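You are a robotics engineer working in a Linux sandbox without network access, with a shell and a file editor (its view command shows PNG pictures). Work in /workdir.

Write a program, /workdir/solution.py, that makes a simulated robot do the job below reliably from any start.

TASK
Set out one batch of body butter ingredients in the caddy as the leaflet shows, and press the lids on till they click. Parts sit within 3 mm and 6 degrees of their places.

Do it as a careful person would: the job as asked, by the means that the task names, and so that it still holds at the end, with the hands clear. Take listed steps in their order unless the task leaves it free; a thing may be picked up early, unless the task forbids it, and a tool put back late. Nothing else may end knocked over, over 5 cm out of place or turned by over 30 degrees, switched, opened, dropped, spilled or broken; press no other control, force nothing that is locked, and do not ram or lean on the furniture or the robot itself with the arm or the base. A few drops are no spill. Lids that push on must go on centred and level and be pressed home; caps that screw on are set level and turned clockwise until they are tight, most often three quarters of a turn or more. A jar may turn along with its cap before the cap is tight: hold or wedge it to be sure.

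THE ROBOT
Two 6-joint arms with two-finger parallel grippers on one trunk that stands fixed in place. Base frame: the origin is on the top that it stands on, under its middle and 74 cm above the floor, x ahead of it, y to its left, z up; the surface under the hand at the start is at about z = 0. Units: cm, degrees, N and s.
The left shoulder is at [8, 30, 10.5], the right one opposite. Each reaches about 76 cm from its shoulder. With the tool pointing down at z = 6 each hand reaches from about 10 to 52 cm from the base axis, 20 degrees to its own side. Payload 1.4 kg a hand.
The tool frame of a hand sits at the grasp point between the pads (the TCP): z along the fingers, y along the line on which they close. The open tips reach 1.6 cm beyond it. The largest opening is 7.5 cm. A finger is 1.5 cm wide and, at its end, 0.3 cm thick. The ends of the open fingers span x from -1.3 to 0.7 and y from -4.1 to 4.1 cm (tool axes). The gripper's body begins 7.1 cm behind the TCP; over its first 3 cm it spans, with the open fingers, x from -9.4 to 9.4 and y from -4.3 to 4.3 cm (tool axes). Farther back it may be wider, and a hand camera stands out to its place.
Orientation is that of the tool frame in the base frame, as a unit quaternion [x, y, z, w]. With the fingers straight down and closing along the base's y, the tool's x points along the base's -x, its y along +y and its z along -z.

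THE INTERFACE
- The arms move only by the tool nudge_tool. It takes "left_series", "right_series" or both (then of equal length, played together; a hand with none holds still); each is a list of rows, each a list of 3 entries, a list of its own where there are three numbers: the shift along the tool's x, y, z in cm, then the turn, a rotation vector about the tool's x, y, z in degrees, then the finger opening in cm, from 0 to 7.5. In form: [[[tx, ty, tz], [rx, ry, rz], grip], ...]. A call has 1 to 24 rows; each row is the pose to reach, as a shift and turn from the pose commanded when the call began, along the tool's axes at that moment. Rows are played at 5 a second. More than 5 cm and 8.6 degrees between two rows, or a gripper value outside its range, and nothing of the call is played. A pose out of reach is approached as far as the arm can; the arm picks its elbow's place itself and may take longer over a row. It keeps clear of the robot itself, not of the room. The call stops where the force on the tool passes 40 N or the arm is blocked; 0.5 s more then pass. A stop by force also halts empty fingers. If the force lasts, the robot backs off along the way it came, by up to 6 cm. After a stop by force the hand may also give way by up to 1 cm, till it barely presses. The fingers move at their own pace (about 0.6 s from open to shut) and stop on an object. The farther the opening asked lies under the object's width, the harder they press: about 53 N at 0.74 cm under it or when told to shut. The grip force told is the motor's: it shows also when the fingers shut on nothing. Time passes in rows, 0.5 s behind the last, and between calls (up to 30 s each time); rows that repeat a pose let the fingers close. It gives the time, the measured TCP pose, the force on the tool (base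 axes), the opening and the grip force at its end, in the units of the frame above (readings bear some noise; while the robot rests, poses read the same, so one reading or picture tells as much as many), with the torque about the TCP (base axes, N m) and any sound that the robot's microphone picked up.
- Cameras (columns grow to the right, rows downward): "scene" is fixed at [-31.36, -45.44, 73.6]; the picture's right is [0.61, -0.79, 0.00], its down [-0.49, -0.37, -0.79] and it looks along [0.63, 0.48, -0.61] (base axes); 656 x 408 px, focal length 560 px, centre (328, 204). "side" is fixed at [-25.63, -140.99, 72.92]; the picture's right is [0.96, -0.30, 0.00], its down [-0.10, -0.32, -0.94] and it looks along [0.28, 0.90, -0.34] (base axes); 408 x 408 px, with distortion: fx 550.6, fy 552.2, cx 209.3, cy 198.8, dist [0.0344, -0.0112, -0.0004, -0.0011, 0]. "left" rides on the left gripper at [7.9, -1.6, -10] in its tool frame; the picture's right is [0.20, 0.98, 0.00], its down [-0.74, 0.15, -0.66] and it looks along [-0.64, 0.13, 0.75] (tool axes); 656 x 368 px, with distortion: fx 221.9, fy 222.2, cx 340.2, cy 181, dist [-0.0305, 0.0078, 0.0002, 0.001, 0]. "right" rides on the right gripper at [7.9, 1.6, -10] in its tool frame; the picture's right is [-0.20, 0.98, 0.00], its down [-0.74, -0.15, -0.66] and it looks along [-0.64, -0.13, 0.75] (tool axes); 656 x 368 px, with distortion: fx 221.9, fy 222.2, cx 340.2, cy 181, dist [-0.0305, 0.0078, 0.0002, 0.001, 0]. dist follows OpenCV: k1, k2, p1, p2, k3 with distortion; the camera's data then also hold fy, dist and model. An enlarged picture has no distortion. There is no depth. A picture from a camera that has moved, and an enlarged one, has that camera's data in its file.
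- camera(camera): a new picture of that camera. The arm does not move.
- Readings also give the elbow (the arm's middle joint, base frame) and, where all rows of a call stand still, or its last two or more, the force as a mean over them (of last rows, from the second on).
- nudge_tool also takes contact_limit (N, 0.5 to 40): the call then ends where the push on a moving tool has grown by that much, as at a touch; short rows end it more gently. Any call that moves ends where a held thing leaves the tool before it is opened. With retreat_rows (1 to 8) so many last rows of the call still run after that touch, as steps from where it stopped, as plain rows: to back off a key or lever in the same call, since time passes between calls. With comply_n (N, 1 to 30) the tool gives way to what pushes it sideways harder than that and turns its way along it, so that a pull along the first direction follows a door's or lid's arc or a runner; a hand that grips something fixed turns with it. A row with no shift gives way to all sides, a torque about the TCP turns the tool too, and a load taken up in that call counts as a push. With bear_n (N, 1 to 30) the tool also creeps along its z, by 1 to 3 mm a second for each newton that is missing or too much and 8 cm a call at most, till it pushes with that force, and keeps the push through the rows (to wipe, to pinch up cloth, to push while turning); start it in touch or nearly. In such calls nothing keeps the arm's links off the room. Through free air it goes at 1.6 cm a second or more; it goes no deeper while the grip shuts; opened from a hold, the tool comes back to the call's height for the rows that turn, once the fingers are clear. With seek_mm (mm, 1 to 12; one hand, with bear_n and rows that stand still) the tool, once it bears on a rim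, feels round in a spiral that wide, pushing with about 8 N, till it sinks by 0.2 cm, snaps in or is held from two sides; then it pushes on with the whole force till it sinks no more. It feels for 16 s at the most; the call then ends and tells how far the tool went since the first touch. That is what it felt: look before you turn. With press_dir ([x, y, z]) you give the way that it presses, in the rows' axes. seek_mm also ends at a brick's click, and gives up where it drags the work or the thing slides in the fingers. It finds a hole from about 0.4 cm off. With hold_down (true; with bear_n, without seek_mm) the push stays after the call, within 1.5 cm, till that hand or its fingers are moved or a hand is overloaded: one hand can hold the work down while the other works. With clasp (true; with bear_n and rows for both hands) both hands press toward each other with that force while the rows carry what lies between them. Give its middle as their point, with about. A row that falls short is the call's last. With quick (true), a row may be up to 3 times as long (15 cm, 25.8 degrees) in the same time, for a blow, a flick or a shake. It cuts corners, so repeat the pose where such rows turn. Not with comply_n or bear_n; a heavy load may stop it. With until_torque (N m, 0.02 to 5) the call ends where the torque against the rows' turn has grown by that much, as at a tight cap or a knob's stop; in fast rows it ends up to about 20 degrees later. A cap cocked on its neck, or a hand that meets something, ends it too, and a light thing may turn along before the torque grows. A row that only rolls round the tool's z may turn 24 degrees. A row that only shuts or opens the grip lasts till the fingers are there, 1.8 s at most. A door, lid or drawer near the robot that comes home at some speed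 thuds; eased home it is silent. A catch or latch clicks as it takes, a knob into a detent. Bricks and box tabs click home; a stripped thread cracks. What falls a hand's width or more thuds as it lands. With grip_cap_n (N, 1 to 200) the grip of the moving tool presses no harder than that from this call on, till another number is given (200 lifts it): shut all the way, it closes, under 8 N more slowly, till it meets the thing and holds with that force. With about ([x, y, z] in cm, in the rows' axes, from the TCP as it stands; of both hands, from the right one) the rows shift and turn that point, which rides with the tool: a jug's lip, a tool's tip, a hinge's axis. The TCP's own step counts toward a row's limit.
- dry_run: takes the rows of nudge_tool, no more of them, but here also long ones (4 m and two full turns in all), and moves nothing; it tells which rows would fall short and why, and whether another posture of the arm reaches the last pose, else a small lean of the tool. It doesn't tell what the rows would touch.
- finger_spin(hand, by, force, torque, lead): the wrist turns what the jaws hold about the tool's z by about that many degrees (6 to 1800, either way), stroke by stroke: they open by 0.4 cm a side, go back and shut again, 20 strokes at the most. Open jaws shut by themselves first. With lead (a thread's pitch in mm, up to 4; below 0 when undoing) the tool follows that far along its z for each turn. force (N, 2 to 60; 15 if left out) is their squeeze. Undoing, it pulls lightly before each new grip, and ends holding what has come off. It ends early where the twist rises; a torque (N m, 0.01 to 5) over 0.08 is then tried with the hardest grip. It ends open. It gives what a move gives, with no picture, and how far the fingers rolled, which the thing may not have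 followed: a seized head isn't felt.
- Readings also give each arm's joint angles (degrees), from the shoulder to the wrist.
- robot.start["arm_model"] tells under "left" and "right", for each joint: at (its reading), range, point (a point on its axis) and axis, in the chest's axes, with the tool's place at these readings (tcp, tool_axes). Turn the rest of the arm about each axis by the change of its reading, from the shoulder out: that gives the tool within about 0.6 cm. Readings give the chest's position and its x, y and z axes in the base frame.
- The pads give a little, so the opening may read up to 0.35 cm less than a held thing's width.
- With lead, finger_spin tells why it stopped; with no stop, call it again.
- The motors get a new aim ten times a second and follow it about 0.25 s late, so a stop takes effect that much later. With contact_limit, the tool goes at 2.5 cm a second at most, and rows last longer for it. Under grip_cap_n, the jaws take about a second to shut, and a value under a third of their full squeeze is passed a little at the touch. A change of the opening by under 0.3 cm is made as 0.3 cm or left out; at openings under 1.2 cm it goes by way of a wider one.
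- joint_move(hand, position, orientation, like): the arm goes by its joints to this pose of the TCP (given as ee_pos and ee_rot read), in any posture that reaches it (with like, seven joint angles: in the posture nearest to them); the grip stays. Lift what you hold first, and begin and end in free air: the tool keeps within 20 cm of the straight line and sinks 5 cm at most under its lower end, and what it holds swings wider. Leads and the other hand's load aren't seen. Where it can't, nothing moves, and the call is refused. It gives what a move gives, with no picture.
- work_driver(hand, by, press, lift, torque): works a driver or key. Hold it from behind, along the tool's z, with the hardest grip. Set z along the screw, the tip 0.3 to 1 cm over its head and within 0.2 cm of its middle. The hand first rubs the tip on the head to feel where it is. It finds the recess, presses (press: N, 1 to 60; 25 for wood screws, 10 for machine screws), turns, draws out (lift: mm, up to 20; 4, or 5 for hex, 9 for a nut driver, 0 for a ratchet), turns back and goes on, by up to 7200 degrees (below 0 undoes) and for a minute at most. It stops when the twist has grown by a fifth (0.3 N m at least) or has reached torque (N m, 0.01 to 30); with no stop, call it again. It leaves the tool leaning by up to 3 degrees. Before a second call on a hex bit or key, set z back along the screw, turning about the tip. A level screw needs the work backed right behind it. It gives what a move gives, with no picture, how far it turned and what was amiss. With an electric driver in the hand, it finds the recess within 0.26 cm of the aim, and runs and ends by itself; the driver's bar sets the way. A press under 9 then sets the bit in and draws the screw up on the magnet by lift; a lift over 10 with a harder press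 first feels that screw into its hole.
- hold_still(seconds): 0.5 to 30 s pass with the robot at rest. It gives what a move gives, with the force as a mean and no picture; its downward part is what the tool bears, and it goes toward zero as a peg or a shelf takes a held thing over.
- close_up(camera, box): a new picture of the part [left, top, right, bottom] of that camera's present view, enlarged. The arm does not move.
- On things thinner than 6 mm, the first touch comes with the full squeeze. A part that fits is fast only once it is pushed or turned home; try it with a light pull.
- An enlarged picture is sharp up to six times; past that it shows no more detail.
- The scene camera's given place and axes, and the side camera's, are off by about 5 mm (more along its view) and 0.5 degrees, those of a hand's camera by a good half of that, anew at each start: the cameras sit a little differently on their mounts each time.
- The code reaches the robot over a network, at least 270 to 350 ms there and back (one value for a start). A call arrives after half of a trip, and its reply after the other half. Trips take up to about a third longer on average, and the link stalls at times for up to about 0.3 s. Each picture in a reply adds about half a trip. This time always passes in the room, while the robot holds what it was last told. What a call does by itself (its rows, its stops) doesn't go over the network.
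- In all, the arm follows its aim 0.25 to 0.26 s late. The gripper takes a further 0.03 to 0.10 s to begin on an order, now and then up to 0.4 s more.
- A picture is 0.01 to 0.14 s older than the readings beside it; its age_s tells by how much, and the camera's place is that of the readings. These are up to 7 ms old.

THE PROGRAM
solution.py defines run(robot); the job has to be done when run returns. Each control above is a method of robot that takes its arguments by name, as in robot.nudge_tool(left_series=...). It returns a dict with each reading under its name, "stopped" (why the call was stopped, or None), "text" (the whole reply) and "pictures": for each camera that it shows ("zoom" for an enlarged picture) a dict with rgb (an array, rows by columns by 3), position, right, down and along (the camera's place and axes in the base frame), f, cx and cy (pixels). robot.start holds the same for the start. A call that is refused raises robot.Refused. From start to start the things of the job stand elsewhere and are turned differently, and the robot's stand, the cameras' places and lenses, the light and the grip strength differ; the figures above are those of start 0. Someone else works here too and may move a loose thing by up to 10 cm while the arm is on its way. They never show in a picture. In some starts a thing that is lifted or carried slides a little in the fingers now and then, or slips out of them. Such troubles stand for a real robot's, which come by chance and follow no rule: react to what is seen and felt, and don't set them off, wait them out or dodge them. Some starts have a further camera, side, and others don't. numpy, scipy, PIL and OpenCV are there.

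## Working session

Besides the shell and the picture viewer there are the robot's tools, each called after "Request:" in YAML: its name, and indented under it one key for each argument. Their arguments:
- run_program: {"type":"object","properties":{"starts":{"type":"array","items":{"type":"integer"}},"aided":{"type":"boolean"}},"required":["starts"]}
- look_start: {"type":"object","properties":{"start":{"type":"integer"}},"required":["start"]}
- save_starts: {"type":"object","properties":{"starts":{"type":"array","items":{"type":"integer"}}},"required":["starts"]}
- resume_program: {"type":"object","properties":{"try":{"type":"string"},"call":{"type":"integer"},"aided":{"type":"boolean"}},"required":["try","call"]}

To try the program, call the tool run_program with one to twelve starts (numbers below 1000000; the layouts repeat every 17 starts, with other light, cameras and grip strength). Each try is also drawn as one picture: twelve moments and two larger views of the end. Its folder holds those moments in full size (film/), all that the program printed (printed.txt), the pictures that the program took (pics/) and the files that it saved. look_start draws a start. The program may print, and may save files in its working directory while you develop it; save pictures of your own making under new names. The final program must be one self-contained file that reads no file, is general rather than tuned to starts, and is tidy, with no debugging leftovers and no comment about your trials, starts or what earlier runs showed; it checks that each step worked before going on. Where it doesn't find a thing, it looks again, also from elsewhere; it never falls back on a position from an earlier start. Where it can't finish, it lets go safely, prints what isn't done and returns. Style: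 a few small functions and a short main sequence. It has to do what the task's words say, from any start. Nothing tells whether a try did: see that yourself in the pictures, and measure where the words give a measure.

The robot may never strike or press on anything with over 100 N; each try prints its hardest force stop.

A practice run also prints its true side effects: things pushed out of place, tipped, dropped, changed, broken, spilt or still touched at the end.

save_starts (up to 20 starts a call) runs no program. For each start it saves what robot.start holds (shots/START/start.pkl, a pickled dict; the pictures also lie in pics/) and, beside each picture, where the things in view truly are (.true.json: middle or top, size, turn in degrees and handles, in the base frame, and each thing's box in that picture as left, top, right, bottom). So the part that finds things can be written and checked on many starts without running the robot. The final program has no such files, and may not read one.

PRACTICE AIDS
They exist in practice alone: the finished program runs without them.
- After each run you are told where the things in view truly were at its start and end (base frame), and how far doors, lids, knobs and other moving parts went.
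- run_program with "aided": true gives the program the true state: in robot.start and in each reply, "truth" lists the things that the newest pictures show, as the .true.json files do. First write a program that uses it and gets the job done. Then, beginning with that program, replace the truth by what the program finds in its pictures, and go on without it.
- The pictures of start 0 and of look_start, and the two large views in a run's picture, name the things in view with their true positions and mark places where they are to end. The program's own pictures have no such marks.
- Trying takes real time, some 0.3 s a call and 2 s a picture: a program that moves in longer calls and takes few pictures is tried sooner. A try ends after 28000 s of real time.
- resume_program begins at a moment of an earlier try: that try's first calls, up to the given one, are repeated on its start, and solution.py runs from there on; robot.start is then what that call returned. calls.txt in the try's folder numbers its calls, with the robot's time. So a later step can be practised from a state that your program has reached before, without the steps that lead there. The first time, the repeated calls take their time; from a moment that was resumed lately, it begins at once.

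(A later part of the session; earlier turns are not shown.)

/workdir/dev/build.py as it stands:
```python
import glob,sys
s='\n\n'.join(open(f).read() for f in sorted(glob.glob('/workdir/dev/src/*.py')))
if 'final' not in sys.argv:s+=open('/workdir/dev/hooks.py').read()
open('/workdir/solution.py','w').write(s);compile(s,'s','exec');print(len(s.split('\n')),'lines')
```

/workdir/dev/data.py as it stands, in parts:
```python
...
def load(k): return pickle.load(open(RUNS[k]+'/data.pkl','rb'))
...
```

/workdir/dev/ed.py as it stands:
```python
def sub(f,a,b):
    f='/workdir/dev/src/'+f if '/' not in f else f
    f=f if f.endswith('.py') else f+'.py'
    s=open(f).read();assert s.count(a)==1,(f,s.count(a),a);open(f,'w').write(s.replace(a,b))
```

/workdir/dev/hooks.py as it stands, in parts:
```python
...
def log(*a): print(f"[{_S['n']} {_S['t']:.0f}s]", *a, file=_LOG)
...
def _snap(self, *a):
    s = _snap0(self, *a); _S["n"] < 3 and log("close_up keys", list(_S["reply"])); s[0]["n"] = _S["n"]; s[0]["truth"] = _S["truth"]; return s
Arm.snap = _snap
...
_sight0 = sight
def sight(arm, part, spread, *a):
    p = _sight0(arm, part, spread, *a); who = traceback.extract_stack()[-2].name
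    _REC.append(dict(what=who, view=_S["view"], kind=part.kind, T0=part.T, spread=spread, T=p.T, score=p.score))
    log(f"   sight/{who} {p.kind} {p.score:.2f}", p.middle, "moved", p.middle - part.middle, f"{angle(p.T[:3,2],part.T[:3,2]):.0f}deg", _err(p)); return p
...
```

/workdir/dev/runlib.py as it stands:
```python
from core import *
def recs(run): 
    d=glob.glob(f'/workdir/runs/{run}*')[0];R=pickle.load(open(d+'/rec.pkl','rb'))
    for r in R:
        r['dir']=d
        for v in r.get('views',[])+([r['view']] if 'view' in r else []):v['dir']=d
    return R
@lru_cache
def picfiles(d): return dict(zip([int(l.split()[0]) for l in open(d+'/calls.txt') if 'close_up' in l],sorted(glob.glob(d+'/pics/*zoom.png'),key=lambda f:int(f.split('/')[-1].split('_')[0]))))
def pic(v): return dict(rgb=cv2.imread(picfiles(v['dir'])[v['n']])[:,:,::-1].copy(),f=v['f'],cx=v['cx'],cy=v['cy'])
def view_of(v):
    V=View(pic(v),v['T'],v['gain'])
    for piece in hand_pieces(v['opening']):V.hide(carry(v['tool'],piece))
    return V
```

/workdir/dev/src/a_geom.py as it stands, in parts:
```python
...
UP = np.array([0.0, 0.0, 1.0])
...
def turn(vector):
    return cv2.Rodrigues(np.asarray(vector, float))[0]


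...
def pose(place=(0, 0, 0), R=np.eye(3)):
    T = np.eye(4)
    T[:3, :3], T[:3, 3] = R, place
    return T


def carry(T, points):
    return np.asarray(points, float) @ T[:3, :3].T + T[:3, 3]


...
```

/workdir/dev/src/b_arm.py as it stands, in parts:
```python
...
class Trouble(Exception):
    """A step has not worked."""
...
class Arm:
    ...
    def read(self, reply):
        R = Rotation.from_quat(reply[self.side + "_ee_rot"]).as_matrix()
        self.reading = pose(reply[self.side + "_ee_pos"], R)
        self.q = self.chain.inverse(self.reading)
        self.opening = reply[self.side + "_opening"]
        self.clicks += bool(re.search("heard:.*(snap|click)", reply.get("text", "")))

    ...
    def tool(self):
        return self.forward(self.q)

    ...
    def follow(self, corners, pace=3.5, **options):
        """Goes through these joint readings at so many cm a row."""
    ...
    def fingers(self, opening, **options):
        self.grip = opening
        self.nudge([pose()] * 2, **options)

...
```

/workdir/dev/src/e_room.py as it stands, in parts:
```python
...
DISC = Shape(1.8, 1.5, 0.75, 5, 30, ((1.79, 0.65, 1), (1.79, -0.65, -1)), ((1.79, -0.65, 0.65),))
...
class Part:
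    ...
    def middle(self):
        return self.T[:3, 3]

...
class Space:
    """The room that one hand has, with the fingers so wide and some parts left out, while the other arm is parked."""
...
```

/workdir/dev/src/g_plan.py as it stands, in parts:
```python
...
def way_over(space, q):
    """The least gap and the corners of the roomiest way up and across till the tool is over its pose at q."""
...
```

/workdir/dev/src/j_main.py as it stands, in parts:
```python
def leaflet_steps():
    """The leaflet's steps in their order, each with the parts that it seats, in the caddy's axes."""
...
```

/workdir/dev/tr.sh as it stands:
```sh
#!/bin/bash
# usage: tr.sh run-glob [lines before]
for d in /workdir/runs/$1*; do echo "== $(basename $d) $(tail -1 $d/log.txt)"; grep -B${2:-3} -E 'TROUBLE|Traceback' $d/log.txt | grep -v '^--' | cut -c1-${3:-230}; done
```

```bash
cd /workdir/dev; cat > e1.py <<'E'
from ed import sub
sub('g_plan','''for grip in ways[:6]), key''','''for grip in ways), key''')
E
python e1.py;  (python t3.py 4 > /tmp/p1 &  python t3.py 6 15 > /tmp/p2; wait); cat /tmp/p1 /tmp/p2; sed -i 's/^def sight(arm, part, spread, \*a):/def sight(arm, part, spread, **k):/; s/p = _sight0(arm, part, spread, \*a)/p = _sight0(arm, part, spread, **k)/; s/s = _snap0(self, \*a); _S\["n"\] < 3 and log("close_up keys", list(_S\["reply"\])); /s = _snap0(self, *a); /' hooks.py; python build.py; cat mock.py | head -30; cat dry.py | head -40
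```

```text
4 18s pot:l10:1 pot:l20:1 pot:l10:2 bee:l30:3 she:l10:1 she:l20:1 coc:l10:1 coc:l20:1 lid:l10:1/l5 lid:l20:1/l5 lid:l40:2/l5 tea:r-90:19>[22.  8.  2.][ 0.7 -0.7  0. ] tea:r60:4>[37.  8.  5.][ 0. -0.  1.] tea:l20:1 lav:r-50:8>[22.  2.  5.][ 0. -0.  1.] lav:l20:1
6 12s pot:r10:1 pot:r20:1 pot:r20:2 bee:l20:1 she:l20:1 she:l20:1 coc:r20:1 coc:l30:1 lid:r20:1/r10 lid:r30:1/l10 lid:r-10:3/r5 tea:r10:1 lav:l60:5>[ 22. -10.   5.][ 0. -0.  1.] lav:l20:1
15 14s pot:l10:1 pot:l20:1 pot:r20:1 bee:l10:1 she:l10:1 she:l20:1 coc:l20:1 coc:l-65:7s0.5>[22. 30.  3.][-0.  -0.5  0.9] coc:l20:1 lid:r20:1/l10 lid:r30:1/l5 lid:l30:2/l0 lav:l10:1 tea:l20:1
1384 lines
from vis import *
class Mock:
    class Refused(Exception):pass
    def __init__(s,n):
        s.start=pickle.load(open(f'/workdir/shots/{n%17}/start.pkl','rb'));s.r={k:v for k,v in s.start.items()};s.n=0;s.t=0
        s.T={k:pose(s.r[k+'_ee_pos'],Rot.from_quat(s.r[k+'_ee_rot']).as_matrix()) for k in('left','right')}
        s.K={k:Kin(s.start,k) for k in s.T};s.q={k:s.K[k].q0 for k in s.T}
    def nudge_tool(s,**kw):
        for k in s.T:
            rows=kw.get(k+'_series')
            if not rows:continue
            assert len(rows)<=24;s.t+=len(rows)*.2+1
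            pp=np.zeros(6)
            for r in rows:
                v=np.r_[r[0],r[1]];assert np.linalg.norm((v-pp)[:3])<=5 and np.linalg.norm((v-pp)[3:])<=8.6,(v,pp);pp=v
                T=s.T[k]@pose(v[:3],rv(np.radians(v[3:])));s.q[k],ok=s.K[k].ik(T,s.q[k]);assert ok,np.degrees(s.q[k])
            s.T[k]=T;s.r[k+'_ee_pos']=T[:3,3].tolist();s.r[k+'_ee_rot']=Rot.from_matrix(T[:3,:3]).as_quat().tolist()
            s.r[k+'_joint angles']=np.insert(np.degrees(s.q[k]),2,0).tolist();s.r[k+'_opening']=rows[-1][2]
        return dict(s.r)
    def dry_run(s,**kw):return dict(text='short')
    def hold_still(s,**kw):return dict(s.r)
    def camera(s,camera):return dict(pictures=s.start["pictures"])
    def close_up(s,camera,box):
        assert all(0<=b for b in box);return dict(pictures=dict(zoom=s.start['pictures'][camera]))
if __name__=='__main__':
    import runpy,sys
    os.chdir('/tmp')
    for n in sys.argv[1:]:
        m=Mock(int(n));runpy.run_path('/workdir/solution.py')['run'](m);print('ok',m.t)
from core import *
import types
def make(seed,N):
    rng=np.random.default_rng(seed)
    st=pickle.load(open('/workdir/shots/0/start.pkl','rb'));A,B=[Arm(types.SimpleNamespace(start=st),s) for s in('left','right')]
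    parked=B.forward(mirrored(B,PARKED));S=np.array(arm_solids(B,parked)+TRUNK);out=[]
    def gap(T,op):
        b=carry_balls(T,hand_balls(A,op));return min(clearance(S,np.vstack([b,wrist_balls(A,T)])),clearance(np.array(arm_solids(A,T)),b))
    while len(out)<N:
        own=len(out)%3<2;op=rng.choice([3.5,5.2,6.8]);z=rng.choice([rng.uniform(1.3,5),rng.uniform(2,16)])
        if own:
            a=np.radians(rng.uniform(-110,110));d=np.array([np.cos(a),np.sin(a),0]);p=np.array([8,30,z])+d*rng.uniform(13,22);head=a
            v=-unit(d+rng.normal(size=3)*[.3,.3,.1])
        else:
            p=np.array([rng.uniform(12,26),rng.uniform(-28,10),z]);head=np.arctan2(p[1]-30,p[0]-8);v=unit(np.array([-1,0,0])+rng.normal(size=3)*[.3,.6,.1])
        R=turn((head+np.radians(rng.uniform(-120,120)))*UP)@turn([np.radians(rng.normal()*6),0,0])@turn([0,-np.radians(rng.uniform(-45,25) if own else rng.uniform(-40,55)),0])@DOWN
        Ts=[pose(p+v*s,R) for s in np.arange(0,15,1.)]
        if slack(A,Ts[0])<2 or gap(Ts[0],op)<3:continue
        g=[gap(T,op) for T in Ts];k=next((i for i,x in enumerate(g) if x<-2.2),None)
        if k is None or min(slack(A,T) for T in Ts[:k+1])<1 or Ts[k][2,3]<1:continue
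        j=max(i for i in range(k) if g[i]>=3)
        q=A.inverse(Ts[0]);q0=A.inverse(pose([32,30,12],DOWN));mid=np.r_[q[0],q0[1:]]
        way=[A.forward(x) for x in (*np.linspace(q0,mid,4)[1:],*np.linspace(mid,q,4)[1:])]+[Ts[j],Ts[k]]
        out.append((way,op))
    return out
if __name__=='__main__':
    for s in map(int,sys.argv[1:]):pickle.dump(make(s,450),open(f'/workdir/dev/dry{s}.pkl','wb'))
```

```bash
cd /workdir/dev; cat >> hooks.py <<'E'
import os
_DROPS = {195: {"pot": 1, "lid": 1}, 196: {"beeswax": 1, "coconut oil": 1, "lavender": 1}, 198: {"pot": 0.1, "coconut oil": 0.1, "lid": 0.1, "tea tree": 0.1},
          200: {"pot": 0.7, "shea butter": 0.7, "lid": 0.7, "lavender": 0.7}}.get(int(os.getcwd().split("start")[-1]) if "start" in os.getcwd() else 0, {})
_travel0 = travel
def travel(room, arm, q):
    if arm.load and arm.load.kind in _DROPS:
        share = _DROPS.pop(arm.load.kind); c = way_over(Space(room, arm, arm.opening, load=arm.load), q)[1]
        arm.follow([c[0], c[0] + share * (c[-1] - c[0])]); log("TEST DROP", arm.load.kind, arm.tool[:3, 3])
        arm.fingers(arm.opening + 0.6); arm.fingers(0); raise Trouble("test drop")
    return _travel0(room, arm, q)
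E
cat > ev.py <<'E'
from runlib import *
import sys
N={'small glass pot':'pot','pot lid':'lid','beeswax disc':'beeswax','shea butter disc':'shea butter','coconut oil disc':'coconut oil','lavender vial':'lavender','tea tree vial':'tea tree'}
for d in sorted(sum((glob.glob(f'/workdir/runs/{a}*') for a in sys.argv[1:]),[])):
    L=open(d+'/log.txt').read();P=open(d+'/printed.txt').read().strip().split('\n')
    out=f"{d.split('/')[-1]} L{int(d.split('start')[1])%17} {L.strip().split(chr(10))[-1][:40]} | {P[-1][:60]} | "+'; '.join(p[18:-1] for p in P[:-1])
    try: R=[r for r in pickle.load(open(d+'/rec.pkl','rb')) if r['what']=='end']
    except Exception: R=[]
    T={}
    for r in R:
        for t in r['truth']: T[(t['name'],tuple(np.round(t['centre'],0)))]=t
    T=list(T.values());C=[t for t in T if 'caddy' in t['name']]
    if C:
        c=C[0];best=None
        for yaw in (c['turn'] if 'turn' in c else c['yaw'])+np.array([0,90,180,270]):
            F=pose([*c['centre'][:2],3.5],turn(np.radians(yaw)*UP));bad=[]
            for g in sum(leaflet_steps(),[]):
                cand=[t for t in T if N.get(t['name'])==g.kind];p=carry(F,g.middle)
                t=min(cand,key=lambda t:np.linalg.norm(p-t['centre']),default=None)
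                e=99 if t is None else np.linalg.norm(p-t['centre'])
                if e>(.45 if g.shape is DISC else .26) or t.get('tilt',0)>3: bad.append(f"{g.kind}@{g.middle[0]}:"+('unseen' if e>1.4 else f"{e:.2f}/{t.get('tilt')}"))
            if best is None or len(bad)<len(best): best=bad
        out+=f" | BAD {best}" if best else ' | all in place'
    print(out)
E
python - <<'E'
import pickle
R=[r for r in pickle.load(open('/workdir/runs/018_start185/rec.pkl','rb')) if r['what']=='end']
print([ (len(r['truth'])) for r in R], R[0]['truth'][0])
E
python ev.py 018; python build.py; ls /workdir/runs/018_start185/film
```

```text
[16, 16] {'name': 'ingredient caddy', 'centre': [35.6, 9.0, 2.3], 'size': [25.6, 14.0, 2.5], 'yaw': -90.0, 'tilt': 0, 'foot_top_z': [1.0, 3.5]}
018_start170 L0 [762 1366s] END real 1053s cpu 89s | The batch is set out and the lids have clicked. | the pot is not where it was; the hand was stopped as it rose; no shea butter is in reach; no shea butter is in reach; no shea butter is in reach | all in place
018_start171 L1 [553 925s] END real 796s cpu 40s | The batch is set out and the lids have clicked. |  | BAD ['pot@0.0:0.54/16', 'shea butter@0.0:0.52/16', 'shea butter@0.0:0.72/16', 'lid@0.0:0.81/16']
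018_start174 L4 [909 1682s] END real 1329s cpu 115s | The batch is set out and the lids have clicked. | the pot is not where it was; there is no room for the hand; the arm was stopped on its way; the arm was stopped on its way; there is no room for the hand; the tea tree does not come over its place | all in place
018_start185 L15 [627 1050s] END real 894s cpu 56s | The batch is set out and the lids have clicked. | the fingers do not get round the coconut oil | all in place
1394 lines
00_0s.png
01_40s.png
02_90s.png
03_130s.png
04_187s.png
05_267s.png
06_371s.png
07_514s.png
08_706s.png
09_827s.png
10_967s.png
11_1051s.png
```

Request:
run_program:
  starts: [189,193,195,198]
  aided: true

```text
start 189: the program ran to its end; ended at 1210 s after 662 calls; force stops 0; side effects: none; picture: runs/019_start189/film.png
truly, at the start (base frame, cm): ingredient caddy middle [35.6, -1.0, 2.3], turned -90.0 degrees; small glass pot middle [42.6, -20.5, 2.9], turned -90.0 degrees; small glass pot middle [33.6, -20.5, 2.9], turned -90.0 degrees; small glass pot middle [10.1, -17.8, 1.9], turned 91.0 degrees; beeswax disc middle [28.6, 20.5, 1.8], turned 83.0 degrees; shea butter disc middle [43.2, 19.3, 1.8], turned 33.0 degrees; shea butter disc middle [30.3, 27.9, 1.8], turned -101.0 degrees; coconut oil disc middle [10.4, 13.0, 0.8], turned 42.0 degrees; coconut oil disc middle [36.6, 26.5, 1.8], turned -90.0 degrees; lavender vial middle [24.0, -12.6, 4.5], turned -32.0 degrees; tea tree vial middle [10.7, -9.7, 3.5], turned 57.0 degrees; pot lid middle [48.2, -33.6, 1.3], turned 124.0 degrees; pot lid middle [33.6, -29.3, 1.7], turned -90.0 degrees; pot lid middle [26.3, -33.7, 1.7], turned -79.0 degrees; cocoa butter disc middle [44.1, 26.5,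 1.8], turned -90.0 degrees; cocoa butter disc middle [36.6, 19.0, 1.8], turned -90.0 degrees
truly, at the end (base frame, cm): ingredient caddy middle [35.6, -1.0, 2.3], turned -90.0 degrees; small glass pot middle [39.3, -9.1, 4.1], turned -60.0 degrees; small glass pot middle [39.3, -0.9, 4.1], turned -61.0 degrees; small glass pot middle [39.3, 7.2, 4.1], turned 124.0 degrees; beeswax disc middle [39.3, 7.1, 3.4], turned 53.0 degrees; shea butter disc middle [39.4, -0.8, 4.9], turned -11.0 degrees; shea butter disc middle [39.4, -0.8, 3.4], turned -150.0 degrees; coconut oil disc middle [39.4, -9.0, 3.4], turned -20.0 degrees; coconut oil disc middle [39.2, -8.9, 4.9], turned -131.0 degrees; lavender vial middle [31.4, 8.4, 5.7], turned -115.0 degrees; tea tree vial middle [31.4, -10.6, 5.7], turned 26.0 degrees; pot lid middle [39.3, 7.2, 5.8], turned -158.0 degrees; pot lid middle [39.3, -0.9, 5.8], turned -51.0 degrees; pot lid middle [39.3, -9.1, 5.8], turned 2.0 degrees; cocoa butter disc middle [36.6, 19.0, 1.8], turned -90.0 degrees; cocoa butter disc middle [44.1, 26.5, 1.8], turned -90.0 degrees
Looking again, as the fingers do not get round the pot.
Looking again, as the fingers do not get round the pot.
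The batch is set out and the lids have clicked.

start 193: the program ran to its end; ended at 1482 s after 797 calls; force stops 0; side effects: none; picture: runs/019_start193/film.png
truly, at the start (base frame, cm): ingredient caddy middle [35.6, -1.0, 2.3], turned -90.0 degrees; small glass pot middle [45.6, -18.2, 2.9], turned 90.0 degrees; small glass pot middle [33.6, -18.5, 2.9], turned 176.0 degrees; small glass pot middle [24.1, -22.9, 2.9], turned 127.0 degrees; beeswax disc middle [29.1, 19.0, 1.8], turned -90.0 degrees; shea butter disc middle [46.4, 3.6, 1.8], turned 174.0 degrees; shea butter disc middle [29.1, 31.0, 1.8], turned 8.0 degrees; coconut oil disc middle [8.4, 15.3, 0.8], turned 86.0 degrees; coconut oil disc middle [31.3, 25.1, 1.8], turned -53.0 degrees; lavender vial middle [10.8, -13.6, 1.5], turned 89.0 degrees; tea tree vial middle [22.0, -12.9, 4.5], turned 39.0 degrees; pot lid middle [46.3, -34.5, 1.4], turned 43.0 degrees; pot lid middle [32.6, -26.4, 1.7], turned 12.0 degrees; pot lid middle [16.5, -33.7, 1.3], turned -150.0 degrees; cocoa butter disc middle [44.1, 26.5, 1.8], turned -90.0 degrees; cocoa butter disc middle [36.6, 19.0, 1.8], turned -90.0 degrees
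truly, at the end (base frame, cm): ingredient caddy middle [35.6, -1.0, 2.3], turned -90.0 degrees; small glass pot middle [39.2, -0.9, 4.1], turned 127.0 degrees; small glass pot middle [39.2, 7.1, 4.1], turned -157.0 degrees; small glass pot middle [39.2, -9.2, 4.1], turned 148.0 degrees; beeswax disc middle [39.2, 7.1, 3.4], turned -111.0 degrees; shea butter disc middle [39.1, -0.8, 4.9], turned 170.0 degrees; shea butter disc middle [39.3, -0.8, 3.4], turned -55.0 degrees; coconut oil disc middle [39.1, -9.2, 3.4], turned 18.0 degrees; coconut oil disc middle [39.1, -9.2, 4.9], turned -93.0 degrees; lavender vial middle [31.3, 8.5, 5.7], turned 50.0 degrees; tea tree vial middle [31.5, -10.6, 5.7], turned 29.0 degrees; pot lid middle [39.2, 7.1, 5.8], turned 163.0 degrees; pot lid middle [39.2, -0.9, 5.8], turned 62.0 degrees; pot lid middle [39.2, -9.2, 5.8], turned 20.0 degrees; cocoa butter disc middle [36.6, 19.0, 1.8], turned -90.0 degrees; cocoa butter disc middle [44.1, 26.5, 1.8], turned -90.0 degrees
Looking again, as the arm was stopped on its way.
Looking again, as the arm was stopped on its way.
Looking again, as the arm was stopped on its way.
Looking again, as the arm was stopped on its way.
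The batch is set out and the lids have clicked.

start 195: the program ran to its end; ended at 2288 s after 1156 calls; force stops 0; side effects: none; picture: runs/019_start195/film.png
truly, at the start (base frame, cm): ingredient caddy middle [35.6, -1.0, 2.3], turned -90.0 degrees; small glass pot middle [41.9, -18.9, 2.9], turned -156.0 degrees; small glass pot middle [32.0, -18.5, 2.9], turned -18.0 degrees; small glass pot middle [24.0, -25.0, 2.9], turned -94.0 degrees; beeswax disc middle [29.1, 19.0, 1.8], turned -90.0 degrees; shea butter disc middle [44.7, 17.2, 1.8], turned -40.0 degrees; shea butter disc middle [29.1, 26.5, 1.8], turned -90.0 degrees; coconut oil disc middle [20.0, 19.5, 1.8], turned 24.0 degrees; coconut oil disc middle [36.6, 31.3, 1.8], turned -93.0 degrees; lavender vial middle [10.9, -14.9, 3.5], turned -106.0 degrees; tea tree vial middle [9.9, -5.1, 3.5], turned 95.0 degrees; pot lid middle [47.3, -29.8, 1.7], turned -84.0 degrees; pot lid middle [38.6, -28.8, 1.7], turned 55.0 degrees; pot lid middle [16.7, -33.0, 1.4], turned 135.0 degrees; cocoa butter disc middle [44.1, 26.5, 1.8], turned -90.0 degrees; cocoa butter disc middle [36.6, 19.0, 1.8], turned -90.0 degrees
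truly, at the end (base frame, cm): ingredient caddy middle [35.6, -1.0, 2.3], turned -90.0 degrees; small glass pot middle [39.4, -9.2, 4.1], turned -129.0 degrees; small glass pot middle [39.3, 7.2, 4.1], turned 13.0 degrees; small glass pot middle [39.4, -0.9, 4.1], turned -35.0 degrees; beeswax disc middle [39.4, 7.3, 3.4], turned -95.0 degrees; shea butter disc middle [39.2, -0.9, 4.9], turned -86.0 degrees; shea butter disc middle [39.3, -0.9, 3.4], turned -154.0 degrees; coconut oil disc middle [39.3, -9.3, 3.4], turned -13.0 degrees; coconut oil disc middle [39.3, -9.0, 4.9], turned -143.0 degrees; lavender vial middle [31.4, 8.6, 5.7], turned -36.0 degrees; tea tree vial middle [31.3, -10.5, 5.7], turned 54.0 degrees; pot lid middle [39.3, 7.2, 5.8], turned -34.0 degrees; pot lid middle [39.4, -0.9, 5.8], turned 179.0 degrees; pot lid middle [39.4, -9.2, 5.8], turned 15.0 degrees; cocoa butter disc middle [36.6, 19.0, 1.8], turned -90.0 degrees; cocoa butter disc middle [44.1, 26.5, 1.8], turned -90.0 degrees
Looking again, as test drop.
Looking again, as the coconut oil does not go in.
Looking again, as test drop.
Looking again, as no lid is in reach.
Looking again, as no lid is in reach.
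Looking again, as no lid is in reach.
Looking again, as no lid is in reach.
Looking again, as no lid is in reach.
Looking again, as no lid is in reach.
Looking again, as no lid is in reach.
Looking again, as no lid is in reach.
Looking again, as no lid is in reach.
The batch is set out and the lids have clicked.

start 198: the program ran to its end; ended at 1651 s after 854 calls; force stops 0; side effects: none; picture: runs/019_start198/film.png
truly, at the start (base frame, cm): ingredient caddy middle [35.6, -1.0, 2.3], turned -90.0 degrees; small glass pot middle [42.6, -20.5, 2.9], turned -90.0 degrees; small glass pot middle [34.7, -20.3, 2.9], turned 83.0 degrees; small glass pot middle [24.6, -20.5, 2.9], turned -90.0 degrees; beeswax disc middle [29.1, 19.0, 1.8], turned -90.0 degrees; shea butter disc middle [44.1, 19.0, 1.8], turned -90.0 degrees; shea butter disc middle [28.5, 28.3, 1.8], turned -59.0 degrees; coconut oil disc middle [8.6, 11.2, 0.8], turned -126.0 degrees; coconut oil disc middle [37.6, 33.1, 1.4], turned -68.0 degrees; lavender vial middle [10.8, -8.5, 3.5], turned 71.0 degrees; tea tree vial middle [19.9, -11.0, 4.5], turned -59.0 degrees; pot lid middle [48.2, -31.9, 1.5], turned -161.0 degrees; pot lid middle [33.6, -29.3, 1.7], turned -90.0 degrees; pot lid middle [22.7, -32.1, 1.7], turned 0.0 degrees; cocoa butter disc middle [44.1, 26.5, 1.8], turned -90.0 degrees; cocoa butter disc middle [36.6, 19.0, 1.8], turned -90.0 degrees
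truly, at the end (base frame, cm): ingredient caddy middle [35.6, -1.0, 2.3], turned -90.0 degrees; small glass pot middle [39.4, 7.1, 4.1], turned -53.0 degrees; small glass pot middle [39.3, -1.0, 4.1], turned 112.0 degrees; small glass pot middle [39.2, -9.2, 4.1], turned -67.0 degrees; beeswax disc middle [39.4, 7.1, 3.4], turned -119.0 degrees; shea butter disc middle [39.4, -0.9, 4.9], turned -108.0 degrees; shea butter disc middle [39.3, -1.1, 3.4], turned -108.0 degrees; coconut oil disc middle [39.1, -9.3, 4.9], turned 155.0 degrees; coconut oil disc middle [39.1, -9.3, 3.4], turned 163.0 degrees; lavender vial middle [31.5, 8.5, 5.7], turned 132.0 degrees; tea tree vial middle [31.4, -10.5, 5.7], turned -72.0 degrees; pot lid middle [39.4, 7.1, 5.8], turned -84.0 degrees; pot lid middle [39.4, -1.0, 5.8], turned -47.0 degrees; pot lid middle [39.2, -9.2, 5.8], turned 89.0 degrees; cocoa butter disc middle [36.6, 19.0, 1.8], turned -90.0 degrees; cocoa butter disc middle [44.1, 26.5, 1.8], turned -90.0 degrees
Looking again, as test drop.
Looking again, as the shea butter is not where it was.
Looking again, as test drop.
Looking again, as test drop.
Looking again, as the lid does not lie flat.
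Looking again, as test drop.
The batch is set out and the lids have clicked.
```

```bash
cd /workdir/dev; python ev.py 019 | cut -c1-120,400-; ./tr.sh 019_start189 4 250; ./tr.sh 019_start193 3 250 | cut -c1-250
```

```text
019_start189 L2 [660 1209s] END real 1137s cpu 64s | The batch is set out and the lids have clicked. | the fingers do no
019_start193 L6 [795 1481s] END real 1426s cpu 106s | The batch is set out and the lids have clicked. | the arm was stop
019_start195 L8 [1154 2287s] END real 2046s cpu 177s | The batch is set out and the lids have clicked. | test drop; the 
019_start198 L11 [852 1650s] END real 1476s cpu 112s | The batch is set out and the lids have clicked. | test drop; the 
== 019_start189 [660 1209s] END real 1137s cpu 64s
[100 192s]    sight/pick pot 0.63 [  9.71 -17.89   2.72] moved [-0.04 -0.01 -0.04] 0deg err [-0.39 -0.09  0.82] tilt 2/0
[103 198s]    settle 3 calls [ 0.04 -0.08 -0.01]
[104 199s]   ! nudge_tool {'contact_limit': 10} stopped:  ["left hand out of reach, approached as far as the arm can: row 3 (row 3: the arm would meet the robot's body; short by 0.5 cm and 0.0 degrees)"] [0.2, 1.1, 0.0] [9.11, -18.22, 6.09] 6.19
[104 199s]   lower done [  9.75 -17.46   5.86] open 6.19 1.311193788126199
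[104 199s] TROUBLE the fingers do not get round the pot
[148 302s]    sight/pick pot 0.45 [  9.65 -17.94   2.68] moved [-0.1   0.03  0.02] 0deg err [-0.45 -0.14  0.78] tilt 2/0
[153 311s]    settle 5 calls [ 0.09  0.13 -0.31]
[154 313s]   ! nudge_tool {'contact_limit': 10} stopped:  ["left hand out of reach, approached as far as the arm can: row 5 (row 5: the arm would meet the robot's body; short by 0.5 cm and 0.0 degrees)"] [0.2, 0.4, 0.3] [9.17, -18.19, 5.48] 6.19
[154 313s]   lower done [  9.79 -17.48   5.1 ] open 6.19 0.648862123655986
[154 313s] TROUBLE the fingers do not get round the pot
[155 314s]   ! nudge_tool {} stopped:  ["left hand out of reach, approached as far as the arm can: row 1 (row 1: the arm would meet the robot's body; short by 4.2 cm and 1.0 degrees)"] [0.2, 1.3, -0.1] [9.17, -18.08, 5.48] 6.19
[155 314s] TROUBLE the arm was stopped on its way
== 019_start193 [795 1481s] END real 1426s cpu 106s
[552 910s]    sight/see_seated tea tree 0.49 [ 31.34 -10.48   5.8 ] moved [-0.01 -0.1   0.05] 0deg err [-0.16  0.12  0.1 ] tilt 0/0
[552 910s] PLAN lavender [ 10.69 -13.52   1.62] left lean 60 cost 5.1 -> ('spot', array([ 22.4, -10. ,   4.5]), array([ 0., -0.,  1.]))
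[555 927s]   ! nudge_tool {} stopped:  ['left hand out of reach, approached as far as the arm can: row 14 (row 14: the arm would meet the other arm; short by 0.7 cm and 2.0 degrees)'] [0.2, 1.0, -0.6] [17.39, -7.21, 20.56] 4.39
[555 927s] TROUBLE the arm was stopped on its way
[593 1007s] survey caddy [35.54 -1.06] cocoa butter 0.58 [44.1 26.4  1.8] 3; cocoa butter 0.55 [36.6 19.   1.8] 2; clove 0.51 [21.6  7.5  4.5] 1; lavender 0.37 [ 10.8 -13.6   1.6] 89
[593 1007s] PLAN lavender [ 10.76 -13.64   1.58] left lean -50 cost 7.2 -> ('spot', array([ 22.4, -10. ,   4.5]), array([ 0., -0.,  1.]))
[594 1024s]   ! nudge_tool {} stopped:  ['left hand out of reach, approached as far as the arm can: row 20 (row 20: the arm would meet the other arm; short by 3.5 cm and 3.0 degrees)'] [1.0, 2.2, -1.3] [10.48, -10.64, 13.38] 4.39
[594 1024s] TROUBLE the arm was stopped on its way
[631 1101s] survey caddy [35.53 -1.04] cocoa butter 0.57 [44.  26.4  1.8] 2; cocoa butter 0.49 [36.6 19.   1.9] 6; clove 0.47 [21.6  7.4  4.6] 1; lavender 0.30 [ 10.7 -13.6   1.5] 92
[631 1101s] PLAN lavender [ 10.7  -13.6    1.54] left lean 55 cost 8.3 -> ('spot', array([ 22.4, -10. ,   4.5]), array([ 0., -0.,  1.]))
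[633 1125s]   ! nudge_tool {} stopped:  ['left hand out of reach, approached as far as the arm can: row 13 (row 13: the arm would meet the other arm; short by 1.0 cm and 3.0 degrees)'] [1.6, 1.4, -0.9] [15.22, -6.21, 14.49] 4.39
[633 1125s] TROUBLE the arm was stopped on its way
[671 1204s] survey caddy [35.57 -0.99] cocoa butter 0.58 [36.6 19.   1.9] 3; clove 0.47 [21.6  7.4  4.6] 0; cocoa butter 0.46 [44.  26.5  1.9] 5; lavender 0.30 [ 10.7 -13.6   1.6] 88
[671 1204s] PLAN lavender [ 10.7  -13.62   1.59] left lean 50 cost 9.2 -> ('spot', array([ 22.4, -10. ,   4.5]), array([ 0., -0.,  1.]))
[673 1229s]   ! nudge_tool {} stopped:  ['left hand out of reach, approached as far as the arm can: row 13 (row 13: the arm would meet the other arm; short by 1.4 cm and 4.0 degrees)'] [-0.1, 0.3, 0.3] [15.34, -5.93, 15.14] 4.39
[673 1229s] TROUBLE the arm was stopped on its way
```

```bash
cd /workdir/dev; ls; ls src; wc -l src/*; ls /workdir/runs | tail -8
```

```text
__pycache__
build.py
cadmed.npy
cal.pkl
core.py
data.py
dfit.py
dfit2.py
dfit3.py
dfit4.py
dfit5.py
dfit6.py
dfit7.py
dfit8.py
dry.py
dry153.pkl
dry154.pkl
dry155.pkl
dry156.pkl
e1.py
ed.py
err.pkl
ev.py
hooks.py
k1.pkl
lib.py
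lid.py
mock.py
mont.py
old
pl.py
room.pkl
runlib.py
sheet.py
src
t1.py
t10.py
t11.py
t2.py
t3.py
t4.py
t5.py
t6.py
t7.py
t8.py
t9.py
tr.sh
vis.py
x8.npy
a_geom.py
b_arm.py
c_view.py
d_calib.py
e_room.py
f_parts.py
g_plan.py
h_survey.py
i_skills.py
j_main.py
  106 src/a_geom.py
  120 src/b_arm.py
  197 src/c_view.py
   41 src/d_calib.py
  174 src/e_room.py
  137 src/f_parts.py
  163 src/g_plan.py
   50 src/h_survey.py
  200 src/i_skills.py
   83 src/j_main.py
 1271 total
018_start170
018_start171
018_start174
018_start185
019_start189
019_start193
019_start195
019_start198
```

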